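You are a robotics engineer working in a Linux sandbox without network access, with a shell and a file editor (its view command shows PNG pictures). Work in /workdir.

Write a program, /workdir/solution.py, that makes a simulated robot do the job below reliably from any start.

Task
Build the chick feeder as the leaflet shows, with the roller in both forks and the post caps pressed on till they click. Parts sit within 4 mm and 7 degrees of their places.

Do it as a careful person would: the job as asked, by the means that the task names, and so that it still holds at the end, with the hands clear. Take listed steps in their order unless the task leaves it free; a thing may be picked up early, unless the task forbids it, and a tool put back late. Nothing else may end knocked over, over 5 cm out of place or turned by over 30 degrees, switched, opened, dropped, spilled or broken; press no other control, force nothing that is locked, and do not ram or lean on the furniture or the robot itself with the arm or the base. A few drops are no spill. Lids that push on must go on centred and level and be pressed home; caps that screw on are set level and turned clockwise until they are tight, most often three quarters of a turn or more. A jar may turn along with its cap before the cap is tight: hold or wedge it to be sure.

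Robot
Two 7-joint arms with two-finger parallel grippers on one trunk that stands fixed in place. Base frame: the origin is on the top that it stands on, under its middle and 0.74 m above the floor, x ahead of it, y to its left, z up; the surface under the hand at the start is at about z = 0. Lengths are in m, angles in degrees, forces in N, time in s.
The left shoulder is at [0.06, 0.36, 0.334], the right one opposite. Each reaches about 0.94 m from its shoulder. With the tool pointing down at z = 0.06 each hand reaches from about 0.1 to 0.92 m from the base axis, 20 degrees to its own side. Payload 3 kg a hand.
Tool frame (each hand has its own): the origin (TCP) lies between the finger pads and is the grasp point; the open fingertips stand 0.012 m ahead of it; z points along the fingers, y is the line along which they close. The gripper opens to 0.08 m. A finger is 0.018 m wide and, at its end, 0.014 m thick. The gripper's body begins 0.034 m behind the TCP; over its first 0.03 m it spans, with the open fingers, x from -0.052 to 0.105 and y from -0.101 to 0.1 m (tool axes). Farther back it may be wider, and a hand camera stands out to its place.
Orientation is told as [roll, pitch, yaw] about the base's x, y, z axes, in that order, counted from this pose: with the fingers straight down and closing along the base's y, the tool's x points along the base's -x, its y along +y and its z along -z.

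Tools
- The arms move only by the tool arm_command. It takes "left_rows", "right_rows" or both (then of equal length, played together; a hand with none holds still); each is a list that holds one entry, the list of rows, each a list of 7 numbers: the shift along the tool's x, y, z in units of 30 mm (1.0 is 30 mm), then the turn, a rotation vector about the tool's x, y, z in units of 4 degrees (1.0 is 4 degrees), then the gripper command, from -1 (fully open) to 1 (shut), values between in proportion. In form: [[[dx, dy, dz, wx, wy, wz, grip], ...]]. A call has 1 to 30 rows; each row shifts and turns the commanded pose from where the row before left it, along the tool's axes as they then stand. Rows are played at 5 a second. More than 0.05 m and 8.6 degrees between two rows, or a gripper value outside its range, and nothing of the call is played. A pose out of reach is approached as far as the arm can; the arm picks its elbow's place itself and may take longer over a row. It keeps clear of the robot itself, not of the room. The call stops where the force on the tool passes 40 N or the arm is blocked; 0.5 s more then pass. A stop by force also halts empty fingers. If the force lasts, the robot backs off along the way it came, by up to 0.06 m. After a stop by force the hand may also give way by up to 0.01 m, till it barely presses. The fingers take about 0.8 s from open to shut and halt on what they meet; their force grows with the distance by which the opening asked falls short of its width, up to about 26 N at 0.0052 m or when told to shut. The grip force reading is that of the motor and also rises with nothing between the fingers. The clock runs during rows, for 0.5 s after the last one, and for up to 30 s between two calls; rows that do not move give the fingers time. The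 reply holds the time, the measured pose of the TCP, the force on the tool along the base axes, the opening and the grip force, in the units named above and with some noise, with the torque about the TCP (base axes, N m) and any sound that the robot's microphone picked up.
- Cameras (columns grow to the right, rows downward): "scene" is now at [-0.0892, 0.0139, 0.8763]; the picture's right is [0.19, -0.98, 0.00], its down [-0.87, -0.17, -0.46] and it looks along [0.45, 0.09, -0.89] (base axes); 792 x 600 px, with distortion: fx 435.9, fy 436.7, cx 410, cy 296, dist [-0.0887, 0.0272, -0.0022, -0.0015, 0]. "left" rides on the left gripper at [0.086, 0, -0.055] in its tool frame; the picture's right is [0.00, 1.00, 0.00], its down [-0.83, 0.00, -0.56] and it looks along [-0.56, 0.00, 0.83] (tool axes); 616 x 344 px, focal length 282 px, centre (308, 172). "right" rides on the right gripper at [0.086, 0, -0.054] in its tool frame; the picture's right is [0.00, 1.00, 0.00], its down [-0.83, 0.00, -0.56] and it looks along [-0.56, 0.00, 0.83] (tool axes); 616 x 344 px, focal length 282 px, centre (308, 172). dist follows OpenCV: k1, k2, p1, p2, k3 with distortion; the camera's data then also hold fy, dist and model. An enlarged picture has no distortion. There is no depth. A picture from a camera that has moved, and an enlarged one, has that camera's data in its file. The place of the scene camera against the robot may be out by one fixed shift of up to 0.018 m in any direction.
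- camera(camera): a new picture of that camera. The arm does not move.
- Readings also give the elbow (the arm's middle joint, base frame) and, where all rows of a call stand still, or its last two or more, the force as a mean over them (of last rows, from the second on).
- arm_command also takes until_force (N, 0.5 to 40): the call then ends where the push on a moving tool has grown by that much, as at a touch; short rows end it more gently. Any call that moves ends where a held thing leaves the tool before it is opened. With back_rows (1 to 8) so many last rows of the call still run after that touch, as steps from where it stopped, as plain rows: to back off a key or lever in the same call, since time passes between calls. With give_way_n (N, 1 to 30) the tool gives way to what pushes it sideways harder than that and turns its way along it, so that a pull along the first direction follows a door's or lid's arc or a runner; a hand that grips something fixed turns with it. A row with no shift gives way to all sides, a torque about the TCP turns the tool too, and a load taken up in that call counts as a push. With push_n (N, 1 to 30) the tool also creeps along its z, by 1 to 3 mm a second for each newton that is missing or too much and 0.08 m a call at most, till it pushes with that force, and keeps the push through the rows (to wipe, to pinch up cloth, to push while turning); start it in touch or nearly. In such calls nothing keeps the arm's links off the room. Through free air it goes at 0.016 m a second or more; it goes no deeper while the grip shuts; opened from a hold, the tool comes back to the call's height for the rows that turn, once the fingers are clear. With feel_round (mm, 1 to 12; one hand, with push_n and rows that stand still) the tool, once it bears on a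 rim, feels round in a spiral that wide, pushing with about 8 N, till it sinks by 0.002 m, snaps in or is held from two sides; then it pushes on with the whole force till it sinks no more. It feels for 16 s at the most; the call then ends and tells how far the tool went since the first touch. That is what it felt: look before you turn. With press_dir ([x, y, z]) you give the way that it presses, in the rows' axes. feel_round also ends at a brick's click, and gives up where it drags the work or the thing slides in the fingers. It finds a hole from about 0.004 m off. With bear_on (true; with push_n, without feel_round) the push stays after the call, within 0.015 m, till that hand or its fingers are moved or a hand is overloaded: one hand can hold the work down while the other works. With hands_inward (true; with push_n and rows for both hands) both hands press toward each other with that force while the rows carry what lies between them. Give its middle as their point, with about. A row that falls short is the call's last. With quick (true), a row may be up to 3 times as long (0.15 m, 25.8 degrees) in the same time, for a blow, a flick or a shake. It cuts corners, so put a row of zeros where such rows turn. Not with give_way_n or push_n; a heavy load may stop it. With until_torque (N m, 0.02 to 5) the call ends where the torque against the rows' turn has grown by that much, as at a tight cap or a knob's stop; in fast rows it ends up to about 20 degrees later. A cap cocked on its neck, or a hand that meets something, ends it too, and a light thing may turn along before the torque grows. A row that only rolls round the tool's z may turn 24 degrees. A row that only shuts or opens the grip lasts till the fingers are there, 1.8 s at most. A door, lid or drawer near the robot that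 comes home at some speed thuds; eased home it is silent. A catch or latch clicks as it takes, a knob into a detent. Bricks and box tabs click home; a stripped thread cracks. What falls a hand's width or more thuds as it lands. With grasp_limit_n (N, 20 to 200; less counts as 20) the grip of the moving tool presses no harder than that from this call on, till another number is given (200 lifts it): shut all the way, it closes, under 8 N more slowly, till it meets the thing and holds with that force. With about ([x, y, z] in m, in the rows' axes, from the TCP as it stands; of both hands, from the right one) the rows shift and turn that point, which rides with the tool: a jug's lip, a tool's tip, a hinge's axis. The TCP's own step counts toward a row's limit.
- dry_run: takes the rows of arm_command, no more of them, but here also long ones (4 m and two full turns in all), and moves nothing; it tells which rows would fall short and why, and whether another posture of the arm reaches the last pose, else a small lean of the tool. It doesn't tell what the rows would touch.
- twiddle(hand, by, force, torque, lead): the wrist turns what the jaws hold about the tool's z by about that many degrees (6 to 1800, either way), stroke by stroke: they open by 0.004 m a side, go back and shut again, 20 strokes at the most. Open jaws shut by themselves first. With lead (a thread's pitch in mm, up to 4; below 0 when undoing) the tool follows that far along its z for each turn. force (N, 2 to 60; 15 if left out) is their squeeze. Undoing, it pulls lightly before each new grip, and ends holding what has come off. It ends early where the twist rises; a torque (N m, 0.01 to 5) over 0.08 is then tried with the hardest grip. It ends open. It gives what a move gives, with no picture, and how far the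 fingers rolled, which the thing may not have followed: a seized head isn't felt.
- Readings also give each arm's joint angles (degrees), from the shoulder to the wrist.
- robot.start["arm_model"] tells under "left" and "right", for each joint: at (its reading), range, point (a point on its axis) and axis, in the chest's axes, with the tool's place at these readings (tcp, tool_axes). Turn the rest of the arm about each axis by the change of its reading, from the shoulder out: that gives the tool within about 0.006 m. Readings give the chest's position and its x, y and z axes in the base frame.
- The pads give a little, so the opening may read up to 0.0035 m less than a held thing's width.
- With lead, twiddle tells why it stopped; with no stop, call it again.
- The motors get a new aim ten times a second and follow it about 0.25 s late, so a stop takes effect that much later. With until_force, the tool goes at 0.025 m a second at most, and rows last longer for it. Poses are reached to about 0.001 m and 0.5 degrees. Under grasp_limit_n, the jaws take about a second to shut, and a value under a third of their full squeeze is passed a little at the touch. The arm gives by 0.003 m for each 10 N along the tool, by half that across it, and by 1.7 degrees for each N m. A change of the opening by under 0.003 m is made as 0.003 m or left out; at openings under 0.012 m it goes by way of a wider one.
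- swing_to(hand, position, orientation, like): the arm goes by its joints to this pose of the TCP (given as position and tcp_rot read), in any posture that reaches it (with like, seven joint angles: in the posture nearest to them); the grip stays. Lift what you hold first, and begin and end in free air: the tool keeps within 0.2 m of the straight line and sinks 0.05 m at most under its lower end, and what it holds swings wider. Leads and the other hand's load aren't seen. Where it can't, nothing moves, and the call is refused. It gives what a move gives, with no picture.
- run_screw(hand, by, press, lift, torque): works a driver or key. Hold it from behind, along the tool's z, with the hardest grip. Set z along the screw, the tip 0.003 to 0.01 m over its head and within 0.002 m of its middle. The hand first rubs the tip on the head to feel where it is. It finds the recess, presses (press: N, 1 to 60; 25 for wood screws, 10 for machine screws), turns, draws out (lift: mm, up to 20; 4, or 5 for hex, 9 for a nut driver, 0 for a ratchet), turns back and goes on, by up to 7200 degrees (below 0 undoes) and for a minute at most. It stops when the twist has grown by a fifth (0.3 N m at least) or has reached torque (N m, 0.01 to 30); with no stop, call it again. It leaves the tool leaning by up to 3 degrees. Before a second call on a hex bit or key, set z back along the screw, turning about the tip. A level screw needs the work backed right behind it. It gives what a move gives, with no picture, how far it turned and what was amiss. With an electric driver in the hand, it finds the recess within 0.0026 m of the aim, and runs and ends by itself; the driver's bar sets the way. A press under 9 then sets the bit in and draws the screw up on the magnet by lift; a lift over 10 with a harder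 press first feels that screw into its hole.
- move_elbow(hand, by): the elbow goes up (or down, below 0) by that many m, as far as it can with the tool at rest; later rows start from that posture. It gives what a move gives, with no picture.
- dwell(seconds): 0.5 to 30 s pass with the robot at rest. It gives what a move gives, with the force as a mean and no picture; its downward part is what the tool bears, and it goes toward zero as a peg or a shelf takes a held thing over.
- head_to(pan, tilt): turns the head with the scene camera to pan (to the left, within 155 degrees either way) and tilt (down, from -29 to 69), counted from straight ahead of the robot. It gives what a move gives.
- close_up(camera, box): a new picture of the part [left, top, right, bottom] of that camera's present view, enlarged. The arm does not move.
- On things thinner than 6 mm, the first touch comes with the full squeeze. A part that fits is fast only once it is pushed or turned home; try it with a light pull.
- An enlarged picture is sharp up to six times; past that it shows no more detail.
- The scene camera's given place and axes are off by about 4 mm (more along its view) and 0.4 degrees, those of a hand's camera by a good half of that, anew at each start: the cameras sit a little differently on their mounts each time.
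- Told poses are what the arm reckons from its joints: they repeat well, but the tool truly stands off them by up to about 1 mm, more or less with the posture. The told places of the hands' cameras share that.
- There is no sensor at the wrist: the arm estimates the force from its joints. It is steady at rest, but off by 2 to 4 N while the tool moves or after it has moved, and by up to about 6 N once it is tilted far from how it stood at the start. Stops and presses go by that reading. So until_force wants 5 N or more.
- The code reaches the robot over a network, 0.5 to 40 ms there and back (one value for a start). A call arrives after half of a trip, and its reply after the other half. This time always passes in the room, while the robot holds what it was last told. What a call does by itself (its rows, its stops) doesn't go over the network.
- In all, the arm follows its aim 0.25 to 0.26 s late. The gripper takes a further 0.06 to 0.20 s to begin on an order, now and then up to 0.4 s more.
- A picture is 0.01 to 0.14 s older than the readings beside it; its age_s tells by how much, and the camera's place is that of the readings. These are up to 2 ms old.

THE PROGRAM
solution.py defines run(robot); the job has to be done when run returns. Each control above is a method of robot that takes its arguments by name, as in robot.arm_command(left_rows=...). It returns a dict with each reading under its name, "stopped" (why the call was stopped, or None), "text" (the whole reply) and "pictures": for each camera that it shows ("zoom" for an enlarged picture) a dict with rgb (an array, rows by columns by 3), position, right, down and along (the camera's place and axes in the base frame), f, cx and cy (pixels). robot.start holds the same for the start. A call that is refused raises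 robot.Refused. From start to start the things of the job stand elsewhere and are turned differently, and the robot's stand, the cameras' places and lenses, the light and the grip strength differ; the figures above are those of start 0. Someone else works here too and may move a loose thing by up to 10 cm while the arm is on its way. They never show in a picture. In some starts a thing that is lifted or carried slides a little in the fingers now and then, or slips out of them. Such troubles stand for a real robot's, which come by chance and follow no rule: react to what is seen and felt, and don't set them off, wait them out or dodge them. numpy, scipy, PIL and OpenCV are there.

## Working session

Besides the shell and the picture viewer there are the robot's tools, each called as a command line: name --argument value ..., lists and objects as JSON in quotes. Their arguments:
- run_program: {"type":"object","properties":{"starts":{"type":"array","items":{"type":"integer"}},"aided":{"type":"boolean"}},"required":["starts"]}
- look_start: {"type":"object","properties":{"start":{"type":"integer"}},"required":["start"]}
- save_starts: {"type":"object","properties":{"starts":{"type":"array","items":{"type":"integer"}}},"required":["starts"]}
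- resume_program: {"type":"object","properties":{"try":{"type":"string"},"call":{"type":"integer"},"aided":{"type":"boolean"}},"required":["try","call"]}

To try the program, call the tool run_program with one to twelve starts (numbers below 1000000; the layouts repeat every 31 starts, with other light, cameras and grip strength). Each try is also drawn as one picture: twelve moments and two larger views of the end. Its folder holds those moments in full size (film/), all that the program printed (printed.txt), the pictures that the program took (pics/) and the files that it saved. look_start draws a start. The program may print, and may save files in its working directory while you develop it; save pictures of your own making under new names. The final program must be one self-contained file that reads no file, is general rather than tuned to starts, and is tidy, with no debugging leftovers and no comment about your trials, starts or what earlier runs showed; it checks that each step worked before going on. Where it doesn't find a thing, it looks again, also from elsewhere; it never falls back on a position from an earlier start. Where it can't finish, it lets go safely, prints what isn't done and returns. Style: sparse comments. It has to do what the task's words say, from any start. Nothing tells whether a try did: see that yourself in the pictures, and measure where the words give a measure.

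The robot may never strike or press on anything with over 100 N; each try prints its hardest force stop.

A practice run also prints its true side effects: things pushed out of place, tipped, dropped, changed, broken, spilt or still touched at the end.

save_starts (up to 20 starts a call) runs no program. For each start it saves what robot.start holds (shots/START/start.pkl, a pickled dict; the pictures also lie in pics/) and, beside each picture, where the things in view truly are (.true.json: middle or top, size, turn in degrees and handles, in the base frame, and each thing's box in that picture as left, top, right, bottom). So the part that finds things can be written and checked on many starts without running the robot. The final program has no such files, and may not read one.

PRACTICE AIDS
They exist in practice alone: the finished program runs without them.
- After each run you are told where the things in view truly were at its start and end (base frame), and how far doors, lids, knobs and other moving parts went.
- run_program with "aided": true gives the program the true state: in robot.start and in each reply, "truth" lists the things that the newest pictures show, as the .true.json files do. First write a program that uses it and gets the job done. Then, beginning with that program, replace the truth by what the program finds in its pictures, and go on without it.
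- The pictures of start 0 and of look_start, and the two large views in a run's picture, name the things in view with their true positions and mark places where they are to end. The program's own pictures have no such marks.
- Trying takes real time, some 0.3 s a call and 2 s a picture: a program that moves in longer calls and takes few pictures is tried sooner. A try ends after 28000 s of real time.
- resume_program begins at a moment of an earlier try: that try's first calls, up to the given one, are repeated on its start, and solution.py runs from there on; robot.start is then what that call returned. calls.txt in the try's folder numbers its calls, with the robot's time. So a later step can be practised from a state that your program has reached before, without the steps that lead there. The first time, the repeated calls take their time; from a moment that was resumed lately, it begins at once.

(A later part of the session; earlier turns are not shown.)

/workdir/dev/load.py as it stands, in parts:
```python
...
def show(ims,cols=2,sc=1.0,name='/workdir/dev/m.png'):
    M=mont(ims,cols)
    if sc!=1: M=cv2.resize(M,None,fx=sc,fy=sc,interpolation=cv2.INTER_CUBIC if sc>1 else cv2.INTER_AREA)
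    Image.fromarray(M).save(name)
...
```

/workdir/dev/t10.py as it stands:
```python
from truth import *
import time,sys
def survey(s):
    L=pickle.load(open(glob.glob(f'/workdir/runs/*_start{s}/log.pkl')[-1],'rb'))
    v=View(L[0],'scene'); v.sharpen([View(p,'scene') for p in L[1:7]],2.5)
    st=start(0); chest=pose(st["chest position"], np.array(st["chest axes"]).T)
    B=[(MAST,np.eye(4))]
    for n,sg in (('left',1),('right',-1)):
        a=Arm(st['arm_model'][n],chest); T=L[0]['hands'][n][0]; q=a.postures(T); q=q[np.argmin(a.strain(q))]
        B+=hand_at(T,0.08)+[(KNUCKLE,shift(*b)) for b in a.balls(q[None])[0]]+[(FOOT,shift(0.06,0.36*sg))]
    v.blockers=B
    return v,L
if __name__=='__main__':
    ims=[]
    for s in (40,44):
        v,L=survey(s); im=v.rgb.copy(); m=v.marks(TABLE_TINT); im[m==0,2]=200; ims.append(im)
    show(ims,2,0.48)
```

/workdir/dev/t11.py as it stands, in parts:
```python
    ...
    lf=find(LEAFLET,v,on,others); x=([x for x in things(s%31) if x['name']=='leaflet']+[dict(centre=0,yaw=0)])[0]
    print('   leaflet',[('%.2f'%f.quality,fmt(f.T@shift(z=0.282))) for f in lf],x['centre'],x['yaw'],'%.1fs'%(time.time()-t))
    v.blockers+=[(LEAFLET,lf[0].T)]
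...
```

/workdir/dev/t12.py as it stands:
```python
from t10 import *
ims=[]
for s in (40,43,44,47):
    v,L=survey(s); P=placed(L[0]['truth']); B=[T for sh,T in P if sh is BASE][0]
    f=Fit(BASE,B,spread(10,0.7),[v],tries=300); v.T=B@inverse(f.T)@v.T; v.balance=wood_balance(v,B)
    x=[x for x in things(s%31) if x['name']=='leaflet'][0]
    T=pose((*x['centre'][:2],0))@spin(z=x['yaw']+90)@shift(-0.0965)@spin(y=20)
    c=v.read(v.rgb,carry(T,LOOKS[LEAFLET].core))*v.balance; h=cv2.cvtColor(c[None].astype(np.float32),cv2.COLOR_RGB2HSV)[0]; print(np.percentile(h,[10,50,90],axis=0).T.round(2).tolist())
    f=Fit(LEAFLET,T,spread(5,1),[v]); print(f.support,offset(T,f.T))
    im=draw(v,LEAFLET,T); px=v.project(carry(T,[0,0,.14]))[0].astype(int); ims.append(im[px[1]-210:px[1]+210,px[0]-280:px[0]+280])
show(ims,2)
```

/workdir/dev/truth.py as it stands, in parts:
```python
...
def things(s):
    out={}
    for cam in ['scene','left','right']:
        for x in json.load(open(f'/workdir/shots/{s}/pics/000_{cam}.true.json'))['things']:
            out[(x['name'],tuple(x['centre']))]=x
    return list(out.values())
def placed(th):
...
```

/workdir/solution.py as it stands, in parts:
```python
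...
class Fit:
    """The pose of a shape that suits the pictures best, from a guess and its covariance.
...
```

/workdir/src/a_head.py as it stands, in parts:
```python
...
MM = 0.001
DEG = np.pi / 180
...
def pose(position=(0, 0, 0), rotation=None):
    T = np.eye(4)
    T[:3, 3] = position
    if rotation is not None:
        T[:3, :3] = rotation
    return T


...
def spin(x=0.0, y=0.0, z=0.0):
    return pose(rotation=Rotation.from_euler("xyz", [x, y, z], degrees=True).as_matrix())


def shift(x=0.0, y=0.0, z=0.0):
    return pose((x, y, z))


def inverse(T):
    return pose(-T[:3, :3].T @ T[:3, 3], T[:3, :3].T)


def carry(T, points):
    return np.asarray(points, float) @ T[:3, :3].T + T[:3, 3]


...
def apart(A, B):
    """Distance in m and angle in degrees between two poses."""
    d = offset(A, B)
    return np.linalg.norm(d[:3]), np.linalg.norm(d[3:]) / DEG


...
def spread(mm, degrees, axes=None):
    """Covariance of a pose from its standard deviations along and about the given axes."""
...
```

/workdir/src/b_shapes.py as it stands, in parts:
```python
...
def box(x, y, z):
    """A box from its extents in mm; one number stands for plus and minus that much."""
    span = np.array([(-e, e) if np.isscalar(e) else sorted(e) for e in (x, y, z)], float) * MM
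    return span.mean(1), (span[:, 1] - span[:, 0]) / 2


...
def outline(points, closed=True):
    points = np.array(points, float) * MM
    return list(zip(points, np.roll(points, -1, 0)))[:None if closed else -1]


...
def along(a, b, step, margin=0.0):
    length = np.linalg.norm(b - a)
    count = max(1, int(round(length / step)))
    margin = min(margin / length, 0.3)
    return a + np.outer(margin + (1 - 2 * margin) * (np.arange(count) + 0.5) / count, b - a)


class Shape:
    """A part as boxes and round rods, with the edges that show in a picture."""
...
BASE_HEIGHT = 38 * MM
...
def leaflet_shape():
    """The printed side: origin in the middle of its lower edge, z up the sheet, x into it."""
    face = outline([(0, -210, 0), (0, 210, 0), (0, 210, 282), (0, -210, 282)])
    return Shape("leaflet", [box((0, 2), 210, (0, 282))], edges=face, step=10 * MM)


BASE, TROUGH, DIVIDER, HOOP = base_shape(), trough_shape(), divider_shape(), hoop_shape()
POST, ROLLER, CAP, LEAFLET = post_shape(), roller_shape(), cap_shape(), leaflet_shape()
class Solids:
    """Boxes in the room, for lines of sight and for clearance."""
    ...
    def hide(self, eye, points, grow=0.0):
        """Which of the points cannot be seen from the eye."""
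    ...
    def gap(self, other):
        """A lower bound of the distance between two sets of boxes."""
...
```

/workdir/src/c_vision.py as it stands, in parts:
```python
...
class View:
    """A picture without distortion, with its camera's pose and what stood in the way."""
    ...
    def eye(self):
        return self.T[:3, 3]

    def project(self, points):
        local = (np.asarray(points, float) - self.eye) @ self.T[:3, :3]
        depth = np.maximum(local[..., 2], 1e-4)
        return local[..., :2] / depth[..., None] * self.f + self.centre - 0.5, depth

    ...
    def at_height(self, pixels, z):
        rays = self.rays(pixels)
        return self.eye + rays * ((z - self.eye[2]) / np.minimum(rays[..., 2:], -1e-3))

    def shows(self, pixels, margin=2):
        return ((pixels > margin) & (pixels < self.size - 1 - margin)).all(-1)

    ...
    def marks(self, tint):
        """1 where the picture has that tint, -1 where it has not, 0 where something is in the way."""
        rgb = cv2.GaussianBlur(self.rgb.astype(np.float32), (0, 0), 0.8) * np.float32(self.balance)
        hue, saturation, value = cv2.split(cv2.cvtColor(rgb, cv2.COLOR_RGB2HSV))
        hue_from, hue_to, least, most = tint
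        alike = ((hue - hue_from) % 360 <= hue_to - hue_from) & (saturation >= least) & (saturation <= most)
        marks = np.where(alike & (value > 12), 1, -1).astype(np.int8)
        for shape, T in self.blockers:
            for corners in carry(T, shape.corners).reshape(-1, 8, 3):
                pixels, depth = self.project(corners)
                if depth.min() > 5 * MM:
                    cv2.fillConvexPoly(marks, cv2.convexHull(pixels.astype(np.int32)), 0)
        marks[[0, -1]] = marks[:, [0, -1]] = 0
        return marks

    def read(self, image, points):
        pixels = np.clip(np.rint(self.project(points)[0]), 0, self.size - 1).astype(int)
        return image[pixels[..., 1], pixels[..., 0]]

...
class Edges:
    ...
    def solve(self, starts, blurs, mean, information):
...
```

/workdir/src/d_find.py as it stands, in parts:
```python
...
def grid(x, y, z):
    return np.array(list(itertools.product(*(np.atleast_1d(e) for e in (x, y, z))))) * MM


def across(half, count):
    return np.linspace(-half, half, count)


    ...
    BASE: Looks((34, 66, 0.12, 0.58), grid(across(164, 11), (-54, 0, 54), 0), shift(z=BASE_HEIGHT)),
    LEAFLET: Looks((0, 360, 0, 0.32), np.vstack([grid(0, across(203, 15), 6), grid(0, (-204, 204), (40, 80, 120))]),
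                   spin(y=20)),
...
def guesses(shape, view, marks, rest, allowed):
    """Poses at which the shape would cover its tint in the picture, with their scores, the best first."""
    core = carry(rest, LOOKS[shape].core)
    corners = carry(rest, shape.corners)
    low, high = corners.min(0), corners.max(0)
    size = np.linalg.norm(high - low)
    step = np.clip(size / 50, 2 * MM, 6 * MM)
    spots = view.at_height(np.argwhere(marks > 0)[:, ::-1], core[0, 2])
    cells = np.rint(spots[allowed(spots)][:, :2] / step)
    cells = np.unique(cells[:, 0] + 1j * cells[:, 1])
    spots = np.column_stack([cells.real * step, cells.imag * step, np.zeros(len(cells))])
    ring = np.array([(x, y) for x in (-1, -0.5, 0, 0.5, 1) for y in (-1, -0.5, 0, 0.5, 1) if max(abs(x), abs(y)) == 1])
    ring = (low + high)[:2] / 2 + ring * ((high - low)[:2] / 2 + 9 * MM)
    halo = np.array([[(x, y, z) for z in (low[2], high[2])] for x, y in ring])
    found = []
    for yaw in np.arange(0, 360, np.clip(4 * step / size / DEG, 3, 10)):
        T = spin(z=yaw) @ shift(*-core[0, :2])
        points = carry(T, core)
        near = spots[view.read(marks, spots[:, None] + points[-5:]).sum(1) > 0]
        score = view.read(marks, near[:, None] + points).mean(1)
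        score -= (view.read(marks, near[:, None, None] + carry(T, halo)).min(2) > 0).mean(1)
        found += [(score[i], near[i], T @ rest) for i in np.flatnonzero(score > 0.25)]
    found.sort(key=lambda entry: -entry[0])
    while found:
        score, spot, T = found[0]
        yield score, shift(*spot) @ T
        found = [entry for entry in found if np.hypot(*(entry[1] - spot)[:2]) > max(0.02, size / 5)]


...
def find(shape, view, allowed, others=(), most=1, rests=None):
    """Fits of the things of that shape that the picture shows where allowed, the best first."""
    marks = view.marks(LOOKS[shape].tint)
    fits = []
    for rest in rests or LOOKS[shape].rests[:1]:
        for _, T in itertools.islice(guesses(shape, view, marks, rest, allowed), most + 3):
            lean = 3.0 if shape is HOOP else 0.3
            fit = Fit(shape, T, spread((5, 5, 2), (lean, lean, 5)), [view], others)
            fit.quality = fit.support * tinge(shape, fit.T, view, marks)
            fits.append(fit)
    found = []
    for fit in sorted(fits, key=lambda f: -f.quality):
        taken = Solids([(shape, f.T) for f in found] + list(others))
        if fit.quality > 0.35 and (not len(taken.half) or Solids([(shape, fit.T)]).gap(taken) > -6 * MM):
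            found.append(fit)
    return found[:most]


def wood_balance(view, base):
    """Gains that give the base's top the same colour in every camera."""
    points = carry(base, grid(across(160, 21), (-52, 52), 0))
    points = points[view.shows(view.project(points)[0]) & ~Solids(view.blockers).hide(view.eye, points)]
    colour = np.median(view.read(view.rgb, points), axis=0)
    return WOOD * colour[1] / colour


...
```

View /workdir/dev/m.png

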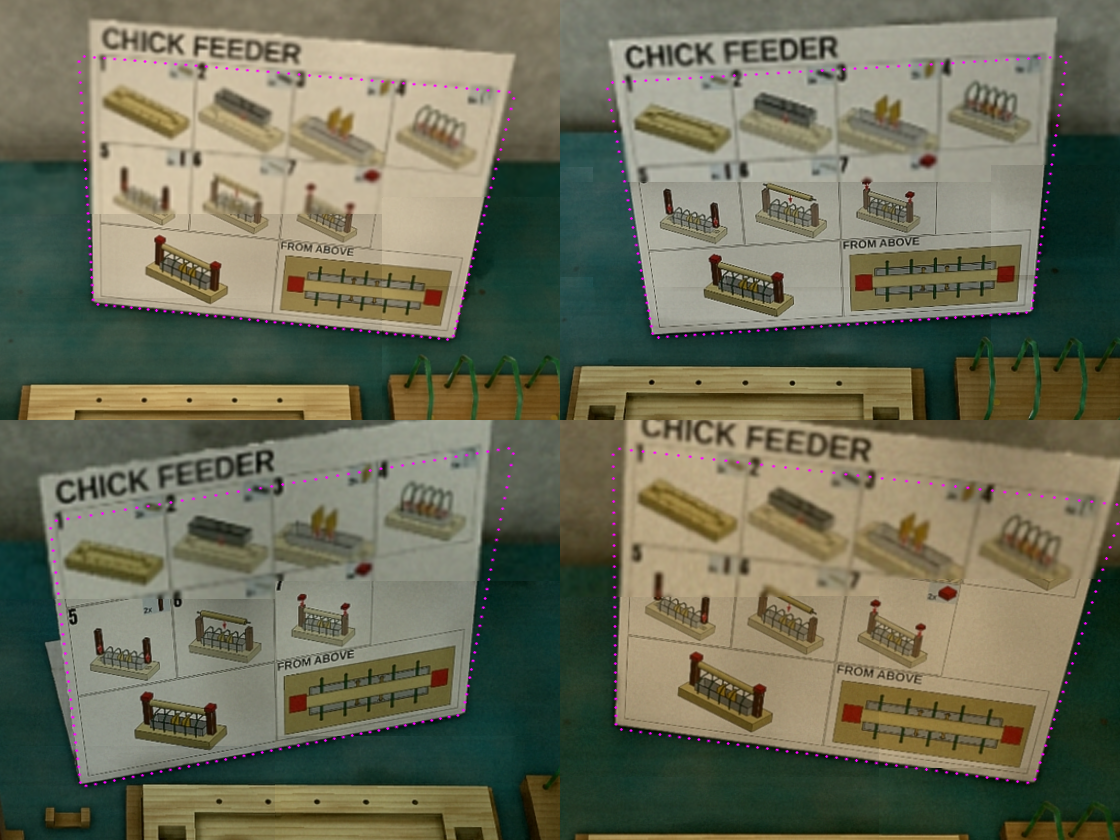

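```bash
cd /workdir && sed -i 's/(0, 210, 282), (0, -210, 282)/(0, 210, 323), (0, -210, 323)/; s/box((0, 2), 210, (0, 282))/box((0, 2), 210, (0, 323))/' src/b_shapes.py && sed -i 's/spin(y=20)/spin(y=35)/; s/Looks((0, 360, 0, 0.32)/Looks((0, 360, 0, 0.25)/' src/d_find.py && cd dev && sed -i 's/spin(y=20)/spin(y=35)/' t12.py && python3 t12.py && sed -i 's/f.T@shift(z=0.282)/f.T@shift(z=0.1615)/' t11.py && python3 t11.py 40 44
```

```text
[[61.76, 64.78, 70.79], [0.07, 0.08, 0.09], [158.0, 169.0, 175.0]]
0.5937089557411441 [-0.002 -0.001  0.007 -0.005 -0.064  0.002]
[[57.89, 74.75, 108.86], [0.03, 0.04, 0.06], [137.27, 151.0, 177.0]]
0.4913619629055497 [-0.001  0.001  0.005 -0.017 -0.018 -0.021]
[[54.29, 63.54, 78.58], [0.04, 0.06, 0.08], [116.0, 132.98, 146.0]]
0.45345373631648833 [ 0.001  0.001  0.002  0.023 -0.007  0.008]
[[32.94, 58.24, 98.19], [0.02, 0.04, 0.07], [127.0, 145.05, 152.0]]
0.5925698112715777 [-0.001  0.     0.007 -0.006 -0.065 -0.005]
40 [-0.081 -0.623] [0.821 0.683] base(1) 0.85/12mm/0 3.9s
   leaflet [('0.56', '[ 491.95 -516.83  130.63] [ 0.   35.23 89.93]')] [0.653, -0.063, 0.133] -97.0 7.1s
   trough(1) 0.54/2mm/0 11.0s
   divider(2) 0.41/8mm/1 0.37/5mm/9 11.8s
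   hoop(5) 0.72/3mm/1 0.66/4mm/2 0.65/5mm/3 0.65/3mm/1 0.60/4mm/2 0.58/84mm/13 13.6s
   post(2) 0.50/1mm/1 0.46/1mm/2 14.3s
   roller(1) 0.76/5mm/0 16.5s
   cap(2) 0.45/1mm/0 16.8s
44 [-0.078 -0.85 ] [0.825 0.45 ] base(1) 0.85/12mm/0 1.4s
   leaflet [] [0.608, -0.16, 0.133] -77.0 4.1sTraceback (most recent call last):
  File "/workdir/dev/t11.py", line 20, in <module>
    v.blockers+=[(LEAFLET,lf[0].T)]
                          ~~^^^
IndexError: list index out of range
```

```bash
cd /workdir/dev && cat > t12.py <<'E'
from t10 import *
for s in (40,43,44,47):
    v,L=survey(s); P=placed(L[0]['truth']); B=[T for sh,T in P if sh is BASE][0]
    f=Fit(BASE,B,spread(10,0.7),[v],tries=300); v.T=B@inverse(f.T)@v.T; v.balance=wood_balance(v,B)
    x=[x for x in things(s%31) if x['name']=='leaflet'][0]
    R=[]
    for ln in (297,303,309,315,321):
        face = outline([(0, -210, 0), (0, 210, 0), (0, 210, ln), (0, -210, ln)]); sh=Shape("leaflet", [box((0, 2), 210, (0, ln))], edges=face, step=10 * MM)
        G=pose((*x['centre'][:2],0.001))@spin(z=x['yaw']+90)@shift(-0.0965)
        f=Fit(sh,G@spin(y=30),spread((4,4,0.5),(0.2,4,1)),[v]); R.append('%d %.2f %s'%(ln,f.support,fmt(inverse(G)@f.T)))
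    print(s,*R,sep='\n')
E
python3 t12.py | head -14
```

```text
40
297 0.69 [ 2.07 -0.84  0.18] [ 0.08 29.13  0.13]
303 0.78 [ 2.2  -0.76 -0.07] [ 0.13 28.95  0.16]
309 0.61 [ 1.99 -0.76  0.34] [ 0.12 29.19  0.15]
315 0.60 [ 1.99 -0.77  0.34] [ 0.11 29.19  0.14]
321 0.60 [ 1.99 -0.77  0.34] [ 0.12 29.2   0.15]
43
297 0.69 [2.06 0.49 0.41] [-0.16 29.15 -0.69]
303 0.76 [2.18 0.59 0.16] [-0.12 29.   -0.67]
309 0.60 [2.09 0.57 0.35] [-0.11 29.11 -0.67]
315 0.59 [2.06 0.57 0.42] [-0.12 29.16 -0.67]
321 0.58 [2.06 0.57 0.41] [-0.12 29.16 -0.67]
44
297 0.68 [ 1.7  -0.87  0.33] [-0.35 29.43 -0.72]
```

```bash
cd /workdir && sed -i 's/323/303/g' src/b_shapes.py && python3 - <<'E'
p='/workdir/src/d_find.py'; s=open(p).read()
s=s.replace('spin(y=35)','spin(y=29)')
s=s.replace('''    ring = np.array([(x, y) for x in (-1, -0.5, 0, 0.5, 1) for y in (-1, -0.5, 0, 0.5, 1) if max(abs(x), abs(y)) == 1])
    ring = (low + high)[:2] / 2 + ring * ((high - low)[:2] / 2 + 9 * MM)
    halo = np.array([[(x, y, z) for z in (low[2], high[2])] for x, y in ring])
''','''    ring = np.array([xy for xy in itertools.product(across(1, 5), repeat=2) if np.abs(xy).max() == 1])
    ring = (low + high)[:2] / 2 + ring * ((high - low)[:2] / 2 + 9 * MM)
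    halo = np.array([[(x, y, z) for z in (low[2], high[2])] for x, y in ring])
    if shape is LEAFLET:
        halo = np.vstack([grid(-12, across(200, 7), 0), grid((0, 25, 50), (-225, 225), 0)])[:, None]
''')
s=s.replace('''        for _, T in itertools.islice(guesses(shape, view, marks, rest, allowed), most + 3):
''','''        whole = (T for T in guesses(shape, view, marks, rest, allowed) if allowed(carry(T, shape.corners)).mean() > 0.7)
        for T in itertools.islice(whole, most + 3):
''')
s=s.replace('''        score, spot, T = found[0]
        yield score, shift(*spot) @ T''','''        _, spot, T = found[0]
        yield shift(*spot) @ T''').replace("in the picture, with their scores, the best first","in the picture, the best first")
open(p,'w').write(s)
E
cd dev; sed -i 's/f.T@shift(z=0.1615)/f.T@spin(y=-29)@shift(0.0945)/' t11.py; python3 t11.py 40 41 42 43 44 45 > /tmp/a.txt & python3 t11.py 46 47 48 49 50 51 > /tmp/b.txt; wait; cat /tmp/a.txt /tmp/b.txt
```

```text
40 [-0.081 -0.623] [0.821 0.683] base(1) 0.85/12mm/0 4.3s
   leaflet [('0.78', '[652.96 -63.91   1.26] [ 0.01 -0.04 -6.97]')] [0.653, -0.063, 0.133] -97.0 6.0s
   trough(1) 0.54/2mm/0 7.3s
   divider(2) 0.41/8mm/1 0.37/5mm/9 7.9s
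   hoop(5) 0.72/3mm/1 0.66/4mm/2 0.65/5mm/3 0.65/3mm/1 0.60/4mm/2 0.58/84mm/13 9.3s
   post(2) 0.50/1mm/1 0.46/1mm/2 10.1s
   roller(1) 0.76/5mm/0 11.2s
   cap(2) 0.45/1mm/0 11.5s
41 [-0.085 -0.563] [0.821 0.746] base(1) 0.86/6mm/0 1.2s
   leaflet [('0.78', '[651.96   5.68   2.3 ] [-0.19 -0.08  8.63]')] [0.652, 0.006, 0.133] -81.0 2.8s
   trough(1) 0.53/2mm/0 3.6s
   divider(2) 0.51/2mm/0 0.42/8mm/1 4.1s
   hoop(5) 0.68/3mm/1 0.63/2mm/1 0.60/1mm/0 0.59/3mm/2 4.8s
   post(2) 0.54/1mm/1 0.50/1mm/1 5.4s
   roller(1) 0.73/5mm/0 6.3s
   cap(2) 0.58/1mm/3 0.40/1mm/5 6.6s
42 [-0.1   -0.668] [0.811 0.652] base(1) 0.85/20mm/0 2.6s
   leaflet [('0.80', '[685.99  25.65   1.13] [0.14 0.09 3.15]')] [0.686, 0.025, 0.133] -87.0 4.4s
   trough(1) 0.52/1mm/0 5.6s
   divider(2) 0.55/1mm/0 0.37/5mm/10 6.5s
   hoop(5) 0.75/2mm/1 0.66/2mm/0 17.2s
   post(2) 0.53/1mm/2 18.2s
   roller(1) 0.81/5mm/0 19.6s
   cap(2) 0.54/1mm/2 0.50/1mm/2 19.9s
43 [-0.092 -0.569] [0.815 0.738] base(1) 0.86/9mm/0 1.1s
   leaflet [('0.76', '[620.84  -3.52   1.55] [-0.13  0.04  4.38]')] [0.621, -0.003, 0.133] -85.0 3.6s
   trough(1) 0.59/2mm/0 5.5s
   divider(2) 0.36/11mm/1 6.5s
   hoop(5) 0.71/2mm/2 0.69/2mm/1 0.67/3mm/1 0.67/1mm/0 0.59/2mm/1 0.54/95mm/10 7.2s
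   post(2) 0.50/1mm/1 0.42/8mm/44 7.9s
   roller(1) 0.73/5mm/0 9.1s
   cap(2) 0.50/1mm/1 0.48/1mm/0 9.5s
44 [-0.078 -0.85 ] [0.825 0.45 ] base(1) 0.85/12mm/0 0.8s
   leaflet [('0.73', '[ 608.26 -161.56    0.68] [-0.27  0.18 12.49]')] [0.608, -0.16, 0.133] -77.0 2.4s
   trough(1) 0.54/2mm/0 3.6s
   divider(2)  4.4s
   hoop(5) 0.63/2mm/0 0.60/2mm/1 0.59/2mm/1 0.58/1mm/1 0.46/3mm/1 4.9s
   post(2) 0.42/1mm/1 5.4s
   roller(1) 0.71/14mm/0 6.4s
   cap(0)  6.5s
45 [-0.084 -0.444] [0.819 0.759] base(1) 0.87/13mm/1 3.3s
   leaflet [('0.78', '[625.39 212.96   1.43] [ 0.13 -0.1  13.12]')] [0.625, 0.213, 0.133] -77.0 5.4s
   trough(1) 0.61/0mm/1 0.37/49mm/0 6.2s
   divider(2) 0.58/1mm/1 0.46/2mm/1 0.45/8mm/0 6.7s
   hoop(5) 0.68/68mm/3 0.64/5mm/2 0.54/10mm/5 24.0s
   post(2) 0.55/2mm/1 0.45/9mm/53 24.9s
   roller(1) 0.81/3mm/0 26.5s
   cap(2) 0.58/1mm/1 0.49/1mm/2 26.8s
46 [-0.082 -0.777] [0.827 0.537] base(1) 0.85/12mm/0 1.9s
   leaflet [('0.75', '[ 670.65 -135.64    0.72] [-0.18  0.09  3.73]')] [0.67, -0.135, 0.133] -86.0 3.7s
   trough(1) 0.54/1mm/1 5.5s
   divider(2)  6.0s
   hoop(5) 0.65/2mm/1 0.64/4mm/2 0.64/2mm/1 0.62/2mm/1 0.56/2mm/1 6.8s
   post(2) 0.52/1mm/1 7.6s
   roller(1) 0.78/3mm/0 8.4s
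   cap(2) 0.50/1mm/2 0.41/1mm/2 8.7s
47 [-0.126 -0.7  ] [0.763 0.596] base(1)  2.8sTraceback (most recent call last):
  File "/workdir/dev/t11.py", line 16, in <module>
    B=[T for sh,T in P if sh is BASE][0]; b=min((b[0].T@w for w in BASE.twins),key=lambda T:apart(T,B)[1])
                                            ~~~^^^^^^^^^^^^^^^^^^^^^^^^^^^^^^^^^^^^^^^^^^^^^^^^^^^^^^^^^^^
  File "/workdir/dev/t11.py", line 16, in <genexpr>
    B=[T for sh,T in P if sh is BASE][0]; b=min((b[0].T@w for w in BASE.twins),key=lambda T:apart(T,B)[1])
                                                 ~^^^
IndexError: list index out of range
```

```bash
cd /workdir/dev && cat > t12.py <<'E'
from t10 import *
ims=[]
for s in map(int,sys.argv[1:]):
    v,L=survey(s); P=placed(L[0]['truth']); B=[T for sh,T in P if sh is BASE][0]
    f=Fit(BASE,B,spread(10,0.7),[v],tries=300); v.T=B@inverse(f.T)@v.T; 
    c=v.read(v.rgb,carry(B,LOOKS[BASE].core)); print(s,np.percentile(cv2.cvtColor(c[None].astype(np.float32),cv2.COLOR_RGB2HSV)[0],[10,50,90],axis=0).T.round(2).tolist())
    v.balance=wood_balance(v,B)
    px=v.project(B[:3,3])[0].astype(int); cr=lambda im:im[px[1]-110:px[1]+150,px[0]-460:px[0]+460]
    im=np.zeros_like(v.rgb)
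    for sh,c in ((HOOP,(0,255,0)),(DIVIDER,(255,255,0)),(POST,(180,80,0)),(CAP,(255,0,0))): im[v.marks(LOOKS[sh].tint)>0]=c
    ims+=[cr(np.clip(v.rgb*v.balance*1.4,0,255).astype(np.uint8)),cr(im)]
show(ims,2)
E
python3 t12.py 42 44 45 47
```

```text
42 [[38.74, 40.0, 41.74], [0.47, 0.51, 0.57], [135.8, 152.0, 162.0]]
44 [[45.95, 50.18, 52.36], [0.38, 0.41, 0.49], [120.0, 134.0, 146.6]]
45 [[39.78, 41.12, 43.11], [0.48, 0.5, 0.56], [164.4, 178.0, 184.0]]
47 [[38.69, 40.24, 41.99], [0.53, 0.58, 0.63], [141.4, 158.0, 166.0]]
```

View /workdir/dev/m.png

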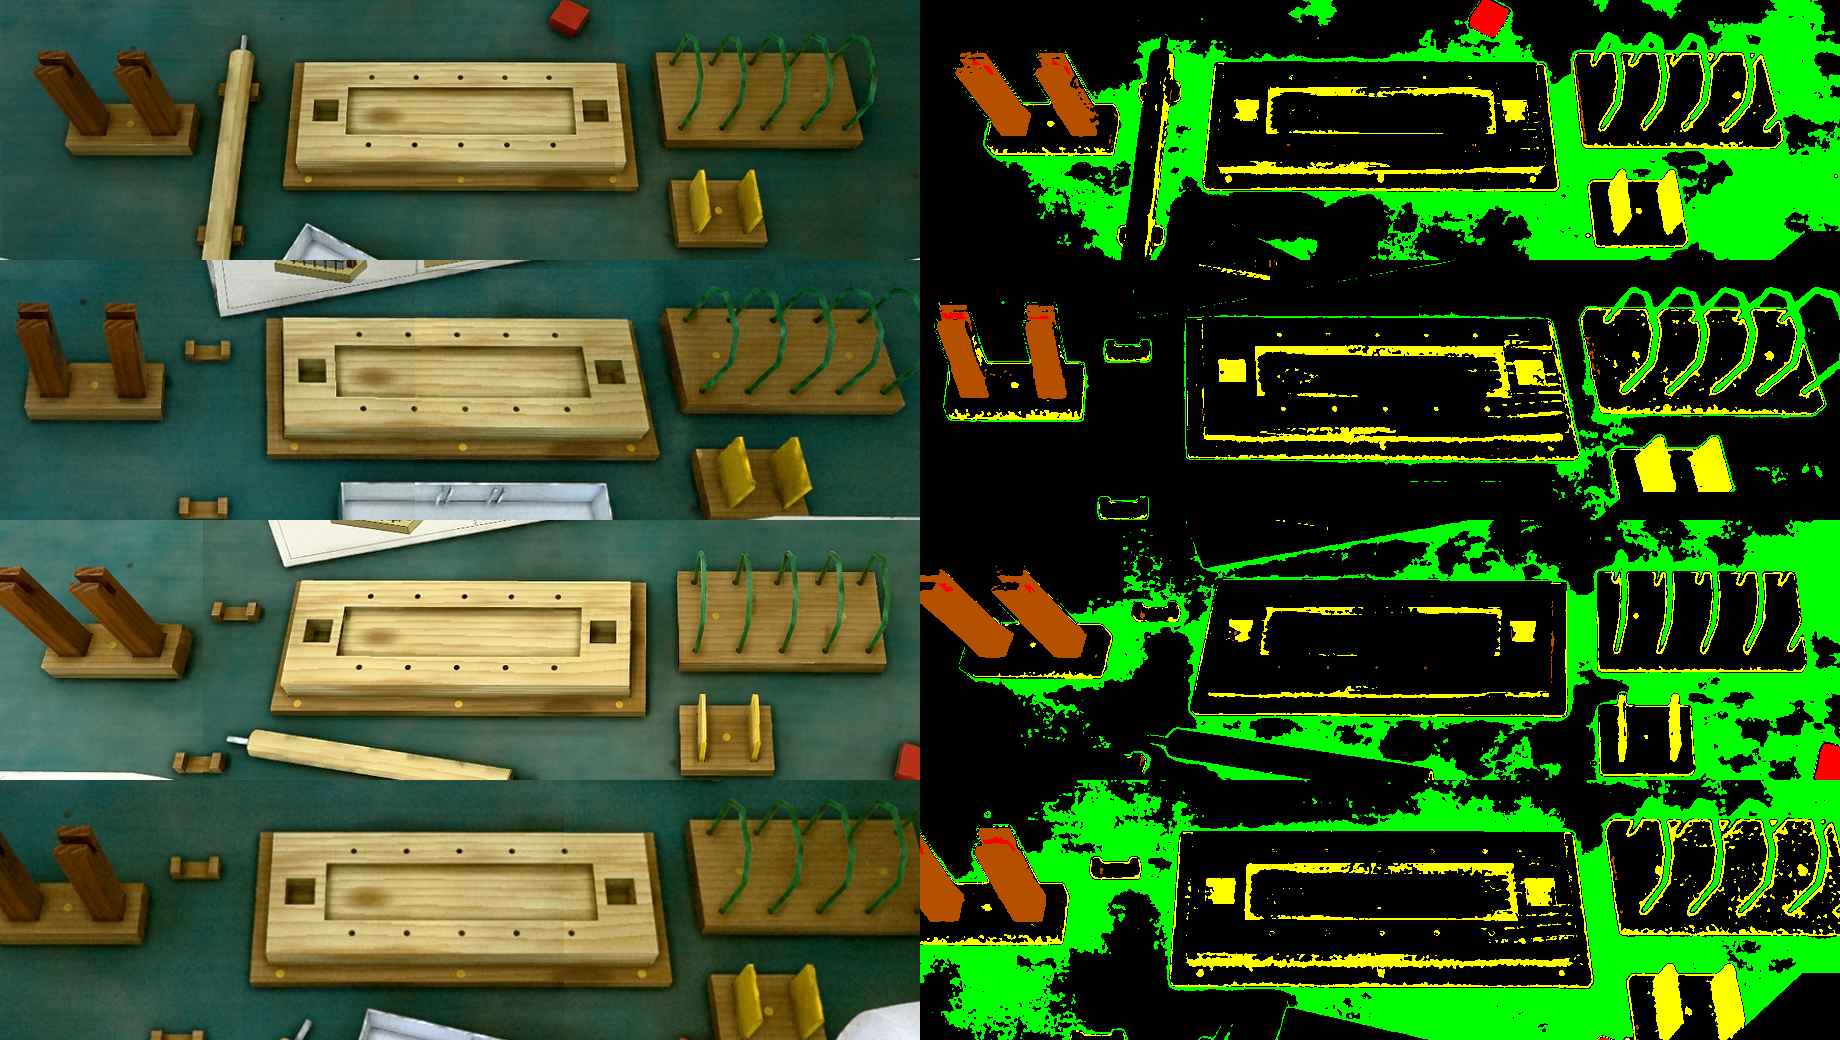

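```bash
cd /workdir/dev && cat > t12.py <<'E'
from t10 import *
def st(c): 
    h=cv2.cvtColor(c[None].astype(np.float32),cv2.COLOR_RGB2HSV)[0]; gb=c[:,2]/np.maximum(c[:,1],1)
    return ' '.join(str(np.percentile(a,[2,15,50,85,98]).round(2).tolist()) for a in (h[:,0].round(),h[:,1],gb))
def one(tag,v,P):
    im=cv2.GaussianBlur(v.rgb.astype(np.float32),(0,0),0.8)*v.balance
    X=[]
    for sh,T in P:
        if sh is HOOP:
            f=Fit(HOOP,T,spread((3,3,1),(3,1,1)),[v])
            if f.support>0.4: X.append(carry(f.T,LOOKS[HOOP].core))
    X=np.vstack(X); X=X[v.shows(v.project(X)[0])]; print(tag,'hoop ',st(v.read(im,X)))
    m=cv2.erode(np.uint8(v.marks((110,210,0.15,1))>0),np.ones((21,21))); print(tag,'table',st(im[m>0][::20]))
for s in (42,44,45,47,48,50):
    v,L=survey(s); P=placed(L[0]['truth']); B=[T for sh,T in P if sh is BASE][0]
    f=Fit(BASE,B,spread(10,0.7),[v],tries=300); v.T=B@inverse(f.T)@v.T; v.balance=wood_balance(v,B); one(s,v,P)
P=placed(things(0)); B=[T for sh,T in P if sh is BASE][0]
L=pickle.load(open('/workdir/runs/006_start0/log.pkl','rb')); bal=wood_balance(View(L[33],'right'),B)
for i in (49,53): one(i,View(L[i],'right',balance=bal),P)
E
python3 t12.py
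```

```text
42 hoop  [79.0, 96.1, 119.0, 132.0, 139.0] [0.57, 0.65, 0.76, 0.92, 0.98] [0.02, 0.08, 0.31, 0.45, 0.51]
42 table [140.0, 154.0, 166.0, 175.0, 179.0] [0.34, 0.43, 0.52, 0.63, 0.75] [0.66, 0.77, 0.87, 0.95, 0.99]
44 hoop  [99.84, 122.1, 137.0, 144.9, 148.0] [0.63, 0.71, 0.81, 0.9, 0.96] [0.04, 0.23, 0.46, 0.54, 0.63]
44 table [159.0, 168.0, 175.0, 179.0, 182.0] [0.44, 0.52, 0.61, 0.71, 0.85] [0.8, 0.87, 0.95, 0.99, 1.02]
45 hoop  [75.0, 86.0, 115.0, 125.0, 130.72] [0.39, 0.48, 0.66, 0.87, 0.97] [0.03, 0.13, 0.37, 0.55, 0.63]
45 table [137.0, 148.0, 159.0, 168.0, 174.0] [0.27, 0.32, 0.39, 0.49, 0.61] [0.72, 0.79, 0.86, 0.92, 0.96]
47 hoop  [79.0, 92.0, 111.0, 123.9, 129.72] [0.6, 0.67, 0.8, 0.97, 1.0] [0.0, 0.03, 0.23, 0.35, 0.47]
47 table [137.0, 151.0, 163.0, 173.0, 179.0] [0.37, 0.45, 0.54, 0.66, 0.79] [0.59, 0.73, 0.85, 0.93, 0.99]
48 hoop  [77.28, 116.1, 138.0, 144.0, 147.72] [0.49, 0.57, 0.67, 0.78, 0.95] [0.05, 0.31, 0.54, 0.63, 0.68]
48 table [162.0, 168.0, 174.0, 179.0, 182.0] [0.33, 0.4, 0.49, 0.61, 0.74] [0.85, 0.9, 0.95, 0.99, 1.01]
50 hoop  [78.4, 100.1, 123.0, 131.0, 136.0] [0.51, 0.57, 0.7, 0.85, 0.97] [0.03, 0.15, 0.4, 0.5, 0.57]
50 table [140.0, 152.0, 162.0, 169.0, 173.0] [0.29, 0.36, 0.43, 0.53, 0.67] [0.71, 0.79, 0.87, 0.92, 0.95]
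49 hoop  [48.56, 65.1, 90.0, 112.0, 130.88] [0.58, 0.65, 0.84, 0.95, 0.99] [0.01, 0.05, 0.17, 0.36, 0.44]
49 table [148.0, 157.0, 165.0, 171.0, 176.0] [0.43, 0.51, 0.6, 0.71, 0.84] [0.68, 0.77, 0.85, 0.91, 0.95]
53 hoop  [72.96, 87.1, 117.0, 127.0, 134.0] [0.78, 0.85, 0.93, 0.98, 1.0] [0.0, 0.02, 0.1, 0.26, 0.35]
53 table [140.92, 151.0, 160.0, 169.0, 174.0] [0.56, 0.62, 0.68, 0.76, 0.87] [0.56, 0.68, 0.77, 0.86, 0.92]
```

```bash
cd /workdir && cat > src/d_find.py <<'E'


# ---------------------------------------------------------------- finding things by colour

def grid(x, y, z):
    return np.array(list(itertools.product(*(np.atleast_1d(e) for e in (x, y, z))))) * MM


def across(half, count):
    return np.linspace(-half, half, count)


class Looks:
    """A thing's tint (hues and saturations), points of it that show the tint, and how it can rest."""

    def __init__(self, tint, core, *rests):
        self.tint, self.rests = tint, rests
        self.core = core[np.argsort(np.linalg.norm(core - np.median(core, axis=0), axis=1))]


TABLE_TINT = (140, 205, 0.18, 0.9)
RACK_DEPTH = Shape("racks", [box(2000, 2000, (0, 19))])
LOOKS = {
    BASE: Looks((28, 66, 0.12, 1), np.vstack([grid(across(160, 9), (-50, 0, 50), 0), grid((-179, 179), (-69, 0), -26)]),
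                shift(z=BASE_HEIGHT)),
    LEAFLET: Looks((0, 360, 0, 0.28), np.vstack([grid(0, across(203, 15), 6), grid(0, (-204, 204), (40, 80, 120))]),
                   spin(y=29)),
    TROUGH: Looks((0, 360, 0, 0.2), grid(across(114, 11), (-22, 0, 22), 40), np.eye(4)),
    DIVIDER: Looks((43, 64, 0.5, 1), grid(0, across(22, 5), (17, 30, 43, 55)), shift(z=4 * MM)),
    HOOP: Looks((68, 146, 0.35, 1), np.vstack([along(a, b, 9 * MM) for a, b, _ in HOOP.rods])[2:-2], shift(z=4 * MM)),
    POST: Looks((15, 38, 0.75, 1), grid((-10, 10), (-10, 10), (26, 50, 75, 100, 122, 142)), shift(z=3 * MM)),
    ROLLER: Looks((38, 62, 0.14, 0.85), grid(across(124, 11), (-7, 0, 7), 3), shift(z=15 * MM)),
    CAP: Looks((-20, 19, 0.55, 1), grid(across(14, 3), across(14, 3), (3, 16)), np.eye(4)),
}


def halo(shape, rest):
    """Pairs of points round a resting shape, of which one at least lies outside its outline in any picture."""
    if shape is LEAFLET:
        return np.vstack([grid(-12, across(200, 7), 0), grid((0, 25, 50), (-225, 225), 0)])[:, None]
    points = carry(rest, np.vstack([shape.corners, LOOKS[shape].core]))
    low, high = points.min(0), points.max(0)
    ring = np.array([xy for xy in itertools.product(across(1, 5), repeat=2) if np.abs(xy).max() == 1])
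    ring = (low + high)[:2] / 2 + ring * ((high - low)[:2] / 2 + np.clip(np.max(high - low) / 25, 7 * MM, 15 * MM))
    return np.array([[(x, y, z) for z in (low[2], high[2])] for x, y in ring])


def guesses(shape, view, marks, rest, allowed):
    """Poses at which the shape would cover its tint in the picture, the best first."""
    core, around = carry(rest, LOOKS[shape].core), halo(shape, rest)
    size = np.linalg.norm(np.ptp(core[:, :2], axis=0))
    step = np.clip(size / 50, 2 * MM, 6 * MM)
    spots = view.at_height(np.argwhere(marks > 0)[:, ::-1], core[0, 2])
    cells = np.unique(np.rint(spots[allowed(spots)] / step) @ (1, 1j, 0))
    spots = np.column_stack([cells.real, cells.imag, np.zeros(len(cells))]) * step
    found = []
    for yaw in np.arange(0, 360, np.clip(4 * step / size / DEG, 3, 10)):
        T = spin(z=yaw) @ shift(*-core[0, :2])
        points = carry(T, core)
        near = spots[view.read(marks, spots[:, None] + points[::4]).mean(1) > 0.1]
        score = view.read(marks, near[:, None] + points).mean(1)
        score -= (view.read(marks, near[:, None, None] + carry(T, around)).min(2) > 0).mean(1)
        found += [(score[i], near[i], T @ rest) for i in np.flatnonzero(score > 0.25)]
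    found.sort(key=lambda entry: -entry[0])
    spots, left = np.array([spot for _, spot, _ in found]), np.ones(len(found), bool)
    while left.any():
        _, spot, T = found[left.argmax()]
        left &= np.linalg.norm(spots - spot, axis=1) > max(0.022, size / 5)
        if allowed(carry(shift(*spot) @ T, shape.corners)).mean() > 0.7:
            yield shift(*spot) @ T


def tinge(shape, T, view, marks):
    """The share of the thing that shows its tint, of what can be seen of it."""
    seen = view.read(marks, carry(T, LOOKS[shape].core))
    return (seen > 0).sum() / max((seen != 0).sum(), 0.3 * len(seen))


def find(shape, view, allowed, others=(), most=1, rests=None):
    """Fits of the things of that shape that the picture shows where allowed, the best first."""
    marks, fits = view.marks(LOOKS[shape].tint), []
    for rest in rests or LOOKS[shape].rests[:1]:
        upright = shape in (DIVIDER, HOOP, POST) and abs(rest[2, 2]) > 0.9
        cover = list(others) + [(RACK_DEPTH, np.eye(4))] * upright
        lean = 3.0 if shape is HOOP and upright else 0.3
        for T in itertools.islice(guesses(shape, view, marks, rest, allowed), most + 2):
            for yaw in range(0, 180, 30) if shape is POST and upright else (0,):
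                cov = spread((4, 4, 1.5), (lean, lean, 0.012 / np.hypot(*shape.half[:2]) / DEG / 3))
                fit = Fit(shape, T @ spin(z=yaw), cov, [view], cover)
                fit.tinge = tinge(shape, fit.T, view, marks)
                fits.append(fit)
    found = []
    for fit in sorted(fits, key=lambda f: -f.support * f.tinge):
        taken = Solids([(shape, f.T) for f in found] + list(others))
        near = any(apart(fit.T @ shift(*shape.middle), f.T @ shift(*shape.middle))[0] < 0.02 for f in found)
        if fit.tinge > 0.7 and fit.support > 0.25 and not near and Solids([(shape, fit.T)]).gap(taken) > -6 * MM:
            found.append(fit)
    return found[:most]


def colour_balance(view, base):
    """Gains that give the base's top the hue 48 and the table the hue 168."""
    points = carry(base, grid(across(160, 21), (-52, 52), 0))
    points = points[view.shows(view.project(points)[0]) & ~Solids(view.blockers).hide(view.eye, points)]
    wood = np.median(view.read(view.rgb, points), axis=0)
    table = view.rgb[view.marks(TABLE_TINT) > 0].mean(0)
    red, blue = np.linalg.solve([wood[::2] * (0.8, 0.2), table[::2] * (-0.2, 1)], [wood[1], 0.8 * table[1]])
    return np.clip([red, 1, blue], 0.7, 1.4)


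def table_top(view):
    """The least and the greatest x and y of the table."""
    painted = cv2.morphologyEx(np.uint8(view.marks(TABLE_TINT) > 0), cv2.MORPH_OPEN, np.ones((9, 9)))
    _, labels, stats, _ = cv2.connectedComponentsWithStats(painted)
    large = 1 + np.flatnonzero(stats[1:, cv2.CC_STAT_AREA] > 0.03 * stats[1:, cv2.CC_STAT_AREA].max())
    spots = view.at_height(np.argwhere(np.isin(labels, large))[::7, ::-1], 0.0)[:, :2]
    return spots.min(0), spots.max(0)
E
python3 - <<'E'
p='/workdir/src/c_vision.py'; s=open(p).read()
s=s.replace('''        marks = np.where(alike & (value > 12), 1, -1).astype(np.int8)
''','''        marks = 2 * cv2.morphologyEx(np.uint8(alike & (value > 12)), cv2.MORPH_OPEN, np.ones((3, 3))).astype(np.int8) - 1
''')
open(p,'w').write(s)
E
cat > dev/t11.py <<'E'
from t10 import *
def report(sh,fits,P):
    out=[]
    tr=[T for s,T in P if s is sh]
    for f in fits:
        if not tr: out.append('?%.2f'%f.support); continue
        d=[(apart(f.T@w,T),) for T in tr for w in sh.twins]; e=min(d,key=lambda a:a[0][0]*1000+a[0][1]/3)[0]
        out.append('%.2f,%.2f/%.0fmm/%.0f'%(f.support,f.tinge,e[0]*1000,e[1]))
    return '%s(%d) '%(sh.name,len(tr))+' '.join(out)
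for s in map(int,sys.argv[1:]):
    v,L=survey(s); t=time.time()
    P=placed(L[0]['truth'])
    lo,hi=table_top(v)
    on=lambda p:((p[:,:2]>lo)&(p[:,:2]<hi)).all(1)
    b=find(BASE,v,on); print(s,lo,hi,report(BASE,b,P),end=' ')
    B=[T for sh,T in P if sh is BASE][0]; b=min((b[0].T@w for w in BASE.twins),key=lambda T:apart(T,B)[1])
    v.T=B@inverse(b)@v.T; v.balance=colour_balance(v,B); others=[(BASE,B)]
    lf=find(LEAFLET,v,on,others); x=([x for x in things(s%31) if x['name']=='leaflet']+[dict(centre=0,yaw=0)])[0]
    print(v.balance,[('%.2f'%f.support,(f.T@spin(y=-29)@shift(0.0945))[:2,3]) for f in lf],x['centre'])
    v.blockers+=[(LEAFLET,lf[0].T)]
    o=[report(sh,find(sh,v,on,others,n+1),P) for sh,n in ((TROUGH,1),(DIVIDER,2),(POST,2),(ROLLER,1),(CAP,2),(HOOP,5))]
    print('  ',' | '.join(o[:3]),'\n  ',' | '.join(o[3:]),'%.1fs'%(time.time()-t))
E
cd dev; export OMP_NUM_THREADS=1; python3 t11.py 40 41 42 43 44 45 > /tmp/a.txt & python3 t11.py 46 47 48 49 50 51 > /tmp/b.txt; wait; cat /tmp/a.txt /tmp/b.txt
```

```text
40 [-0.08  -0.624] [0.824 0.683] base(1) 0.29,1.00/15mm/0 [0.91  1.    1.068] [('0.78', array([ 0.668, -0.065]))] [0.653, -0.063, 0.133]
46 [-0.082 -0.777] [0.829 0.537] base(1) 0.44,0.90/104mm/0 [0.97 1.   1.  ] [('0.72', array([ 0.668, -0.039]))] [0.67, -0.135, 0.133]Traceback (most recent call last):
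  File "/workdir/dev/t11.py", line 21, in <module>
    o=[report(sh,find(sh,v,on,others,n+1),P) for sh,n in ((TROUGH,1),(DIVIDER,2),(POST,2),(ROLLER,1),(CAP,2),(HOOP,5))]
                 ~~~~^^^^^^^^^^^^^^^^^^^^
  File "/workdir/src/d_find.py", line 84, in find
    cover = list(others) + [(RACK_DEPTH, np.eye(4))] * upright
                           ~~~~~~~~~~~~~~~~~~~~~~~~~~^~~~~~~~~
TypeError: can't multiply sequence by non-int of type 'numpy.bool'
Traceback (most recent call last):
  File "/workdir/dev/t11.py", line 21, in <module>
    o=[report(sh,find(sh,v,on,others,n+1),P) for sh,n in ((TROUGH,1),(DIVIDER,2),(POST,2),(ROLLER,1),(CAP,2),(HOOP,5))]
                 ~~~~^^^^^^^^^^^^^^^^^^^^
  File "/workdir/src/d_find.py", line 84, in find
    cover = list(others) + [(RACK_DEPTH, np.eye(4))] * upright
                           ~~~~~~~~~~~~~~~~~~~~~~~~~~^~~~~~~~~
TypeError: can't multiply sequence by non-int of type 'numpy.bool'
```

```bash
cd /workdir && sed -i 's/and abs(rest\[2, 2\]) > 0.9/and bool(abs(rest[2, 2]) > 0.9)/' src/d_find.py && cd dev && cat > t12.py <<'E'
from t10 import *
ims=[]
for s in (40,46):
    v,L=survey(s); P=placed(L[0]['truth']); B=[T for sh,T in P if sh is BASE][0]; print(fmt(B))
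    m=v.marks(LOOKS[BASE].tint); lo,hi=table_top(v); on=lambda p:((p[:,:2]>lo)&(p[:,:2]<hi)).all(1)
    for T in itertools.islice(guesses(BASE,v,m,LOOKS[BASE].rests[0],on),3): print(fmt(T))
    ims.append(np.dstack([(m+1)*100]*3).astype(np.uint8)[300:1200,400:1600])
show(ims,2,0.5)
E
python3 t12.py
```

```text
[385.  40.  38.] [ 0.  0. 90.]
[378.  24.  38.] [ 0.    0.   87.48]
[630. -30.  38.] [ 0.    0.   87.48]
[ 654. -108.   38.] [ 0.   0.  72.9]
[ 385. -110.   38.] [ 0.  0. 90.]
[ 378. -120.   38.] [ 0.    0.   87.48]
[ 396. -210.   38.] [  0.     0.   -86.63]
[ 402. -372.   38.] [ 0.    0.   94.77]
```

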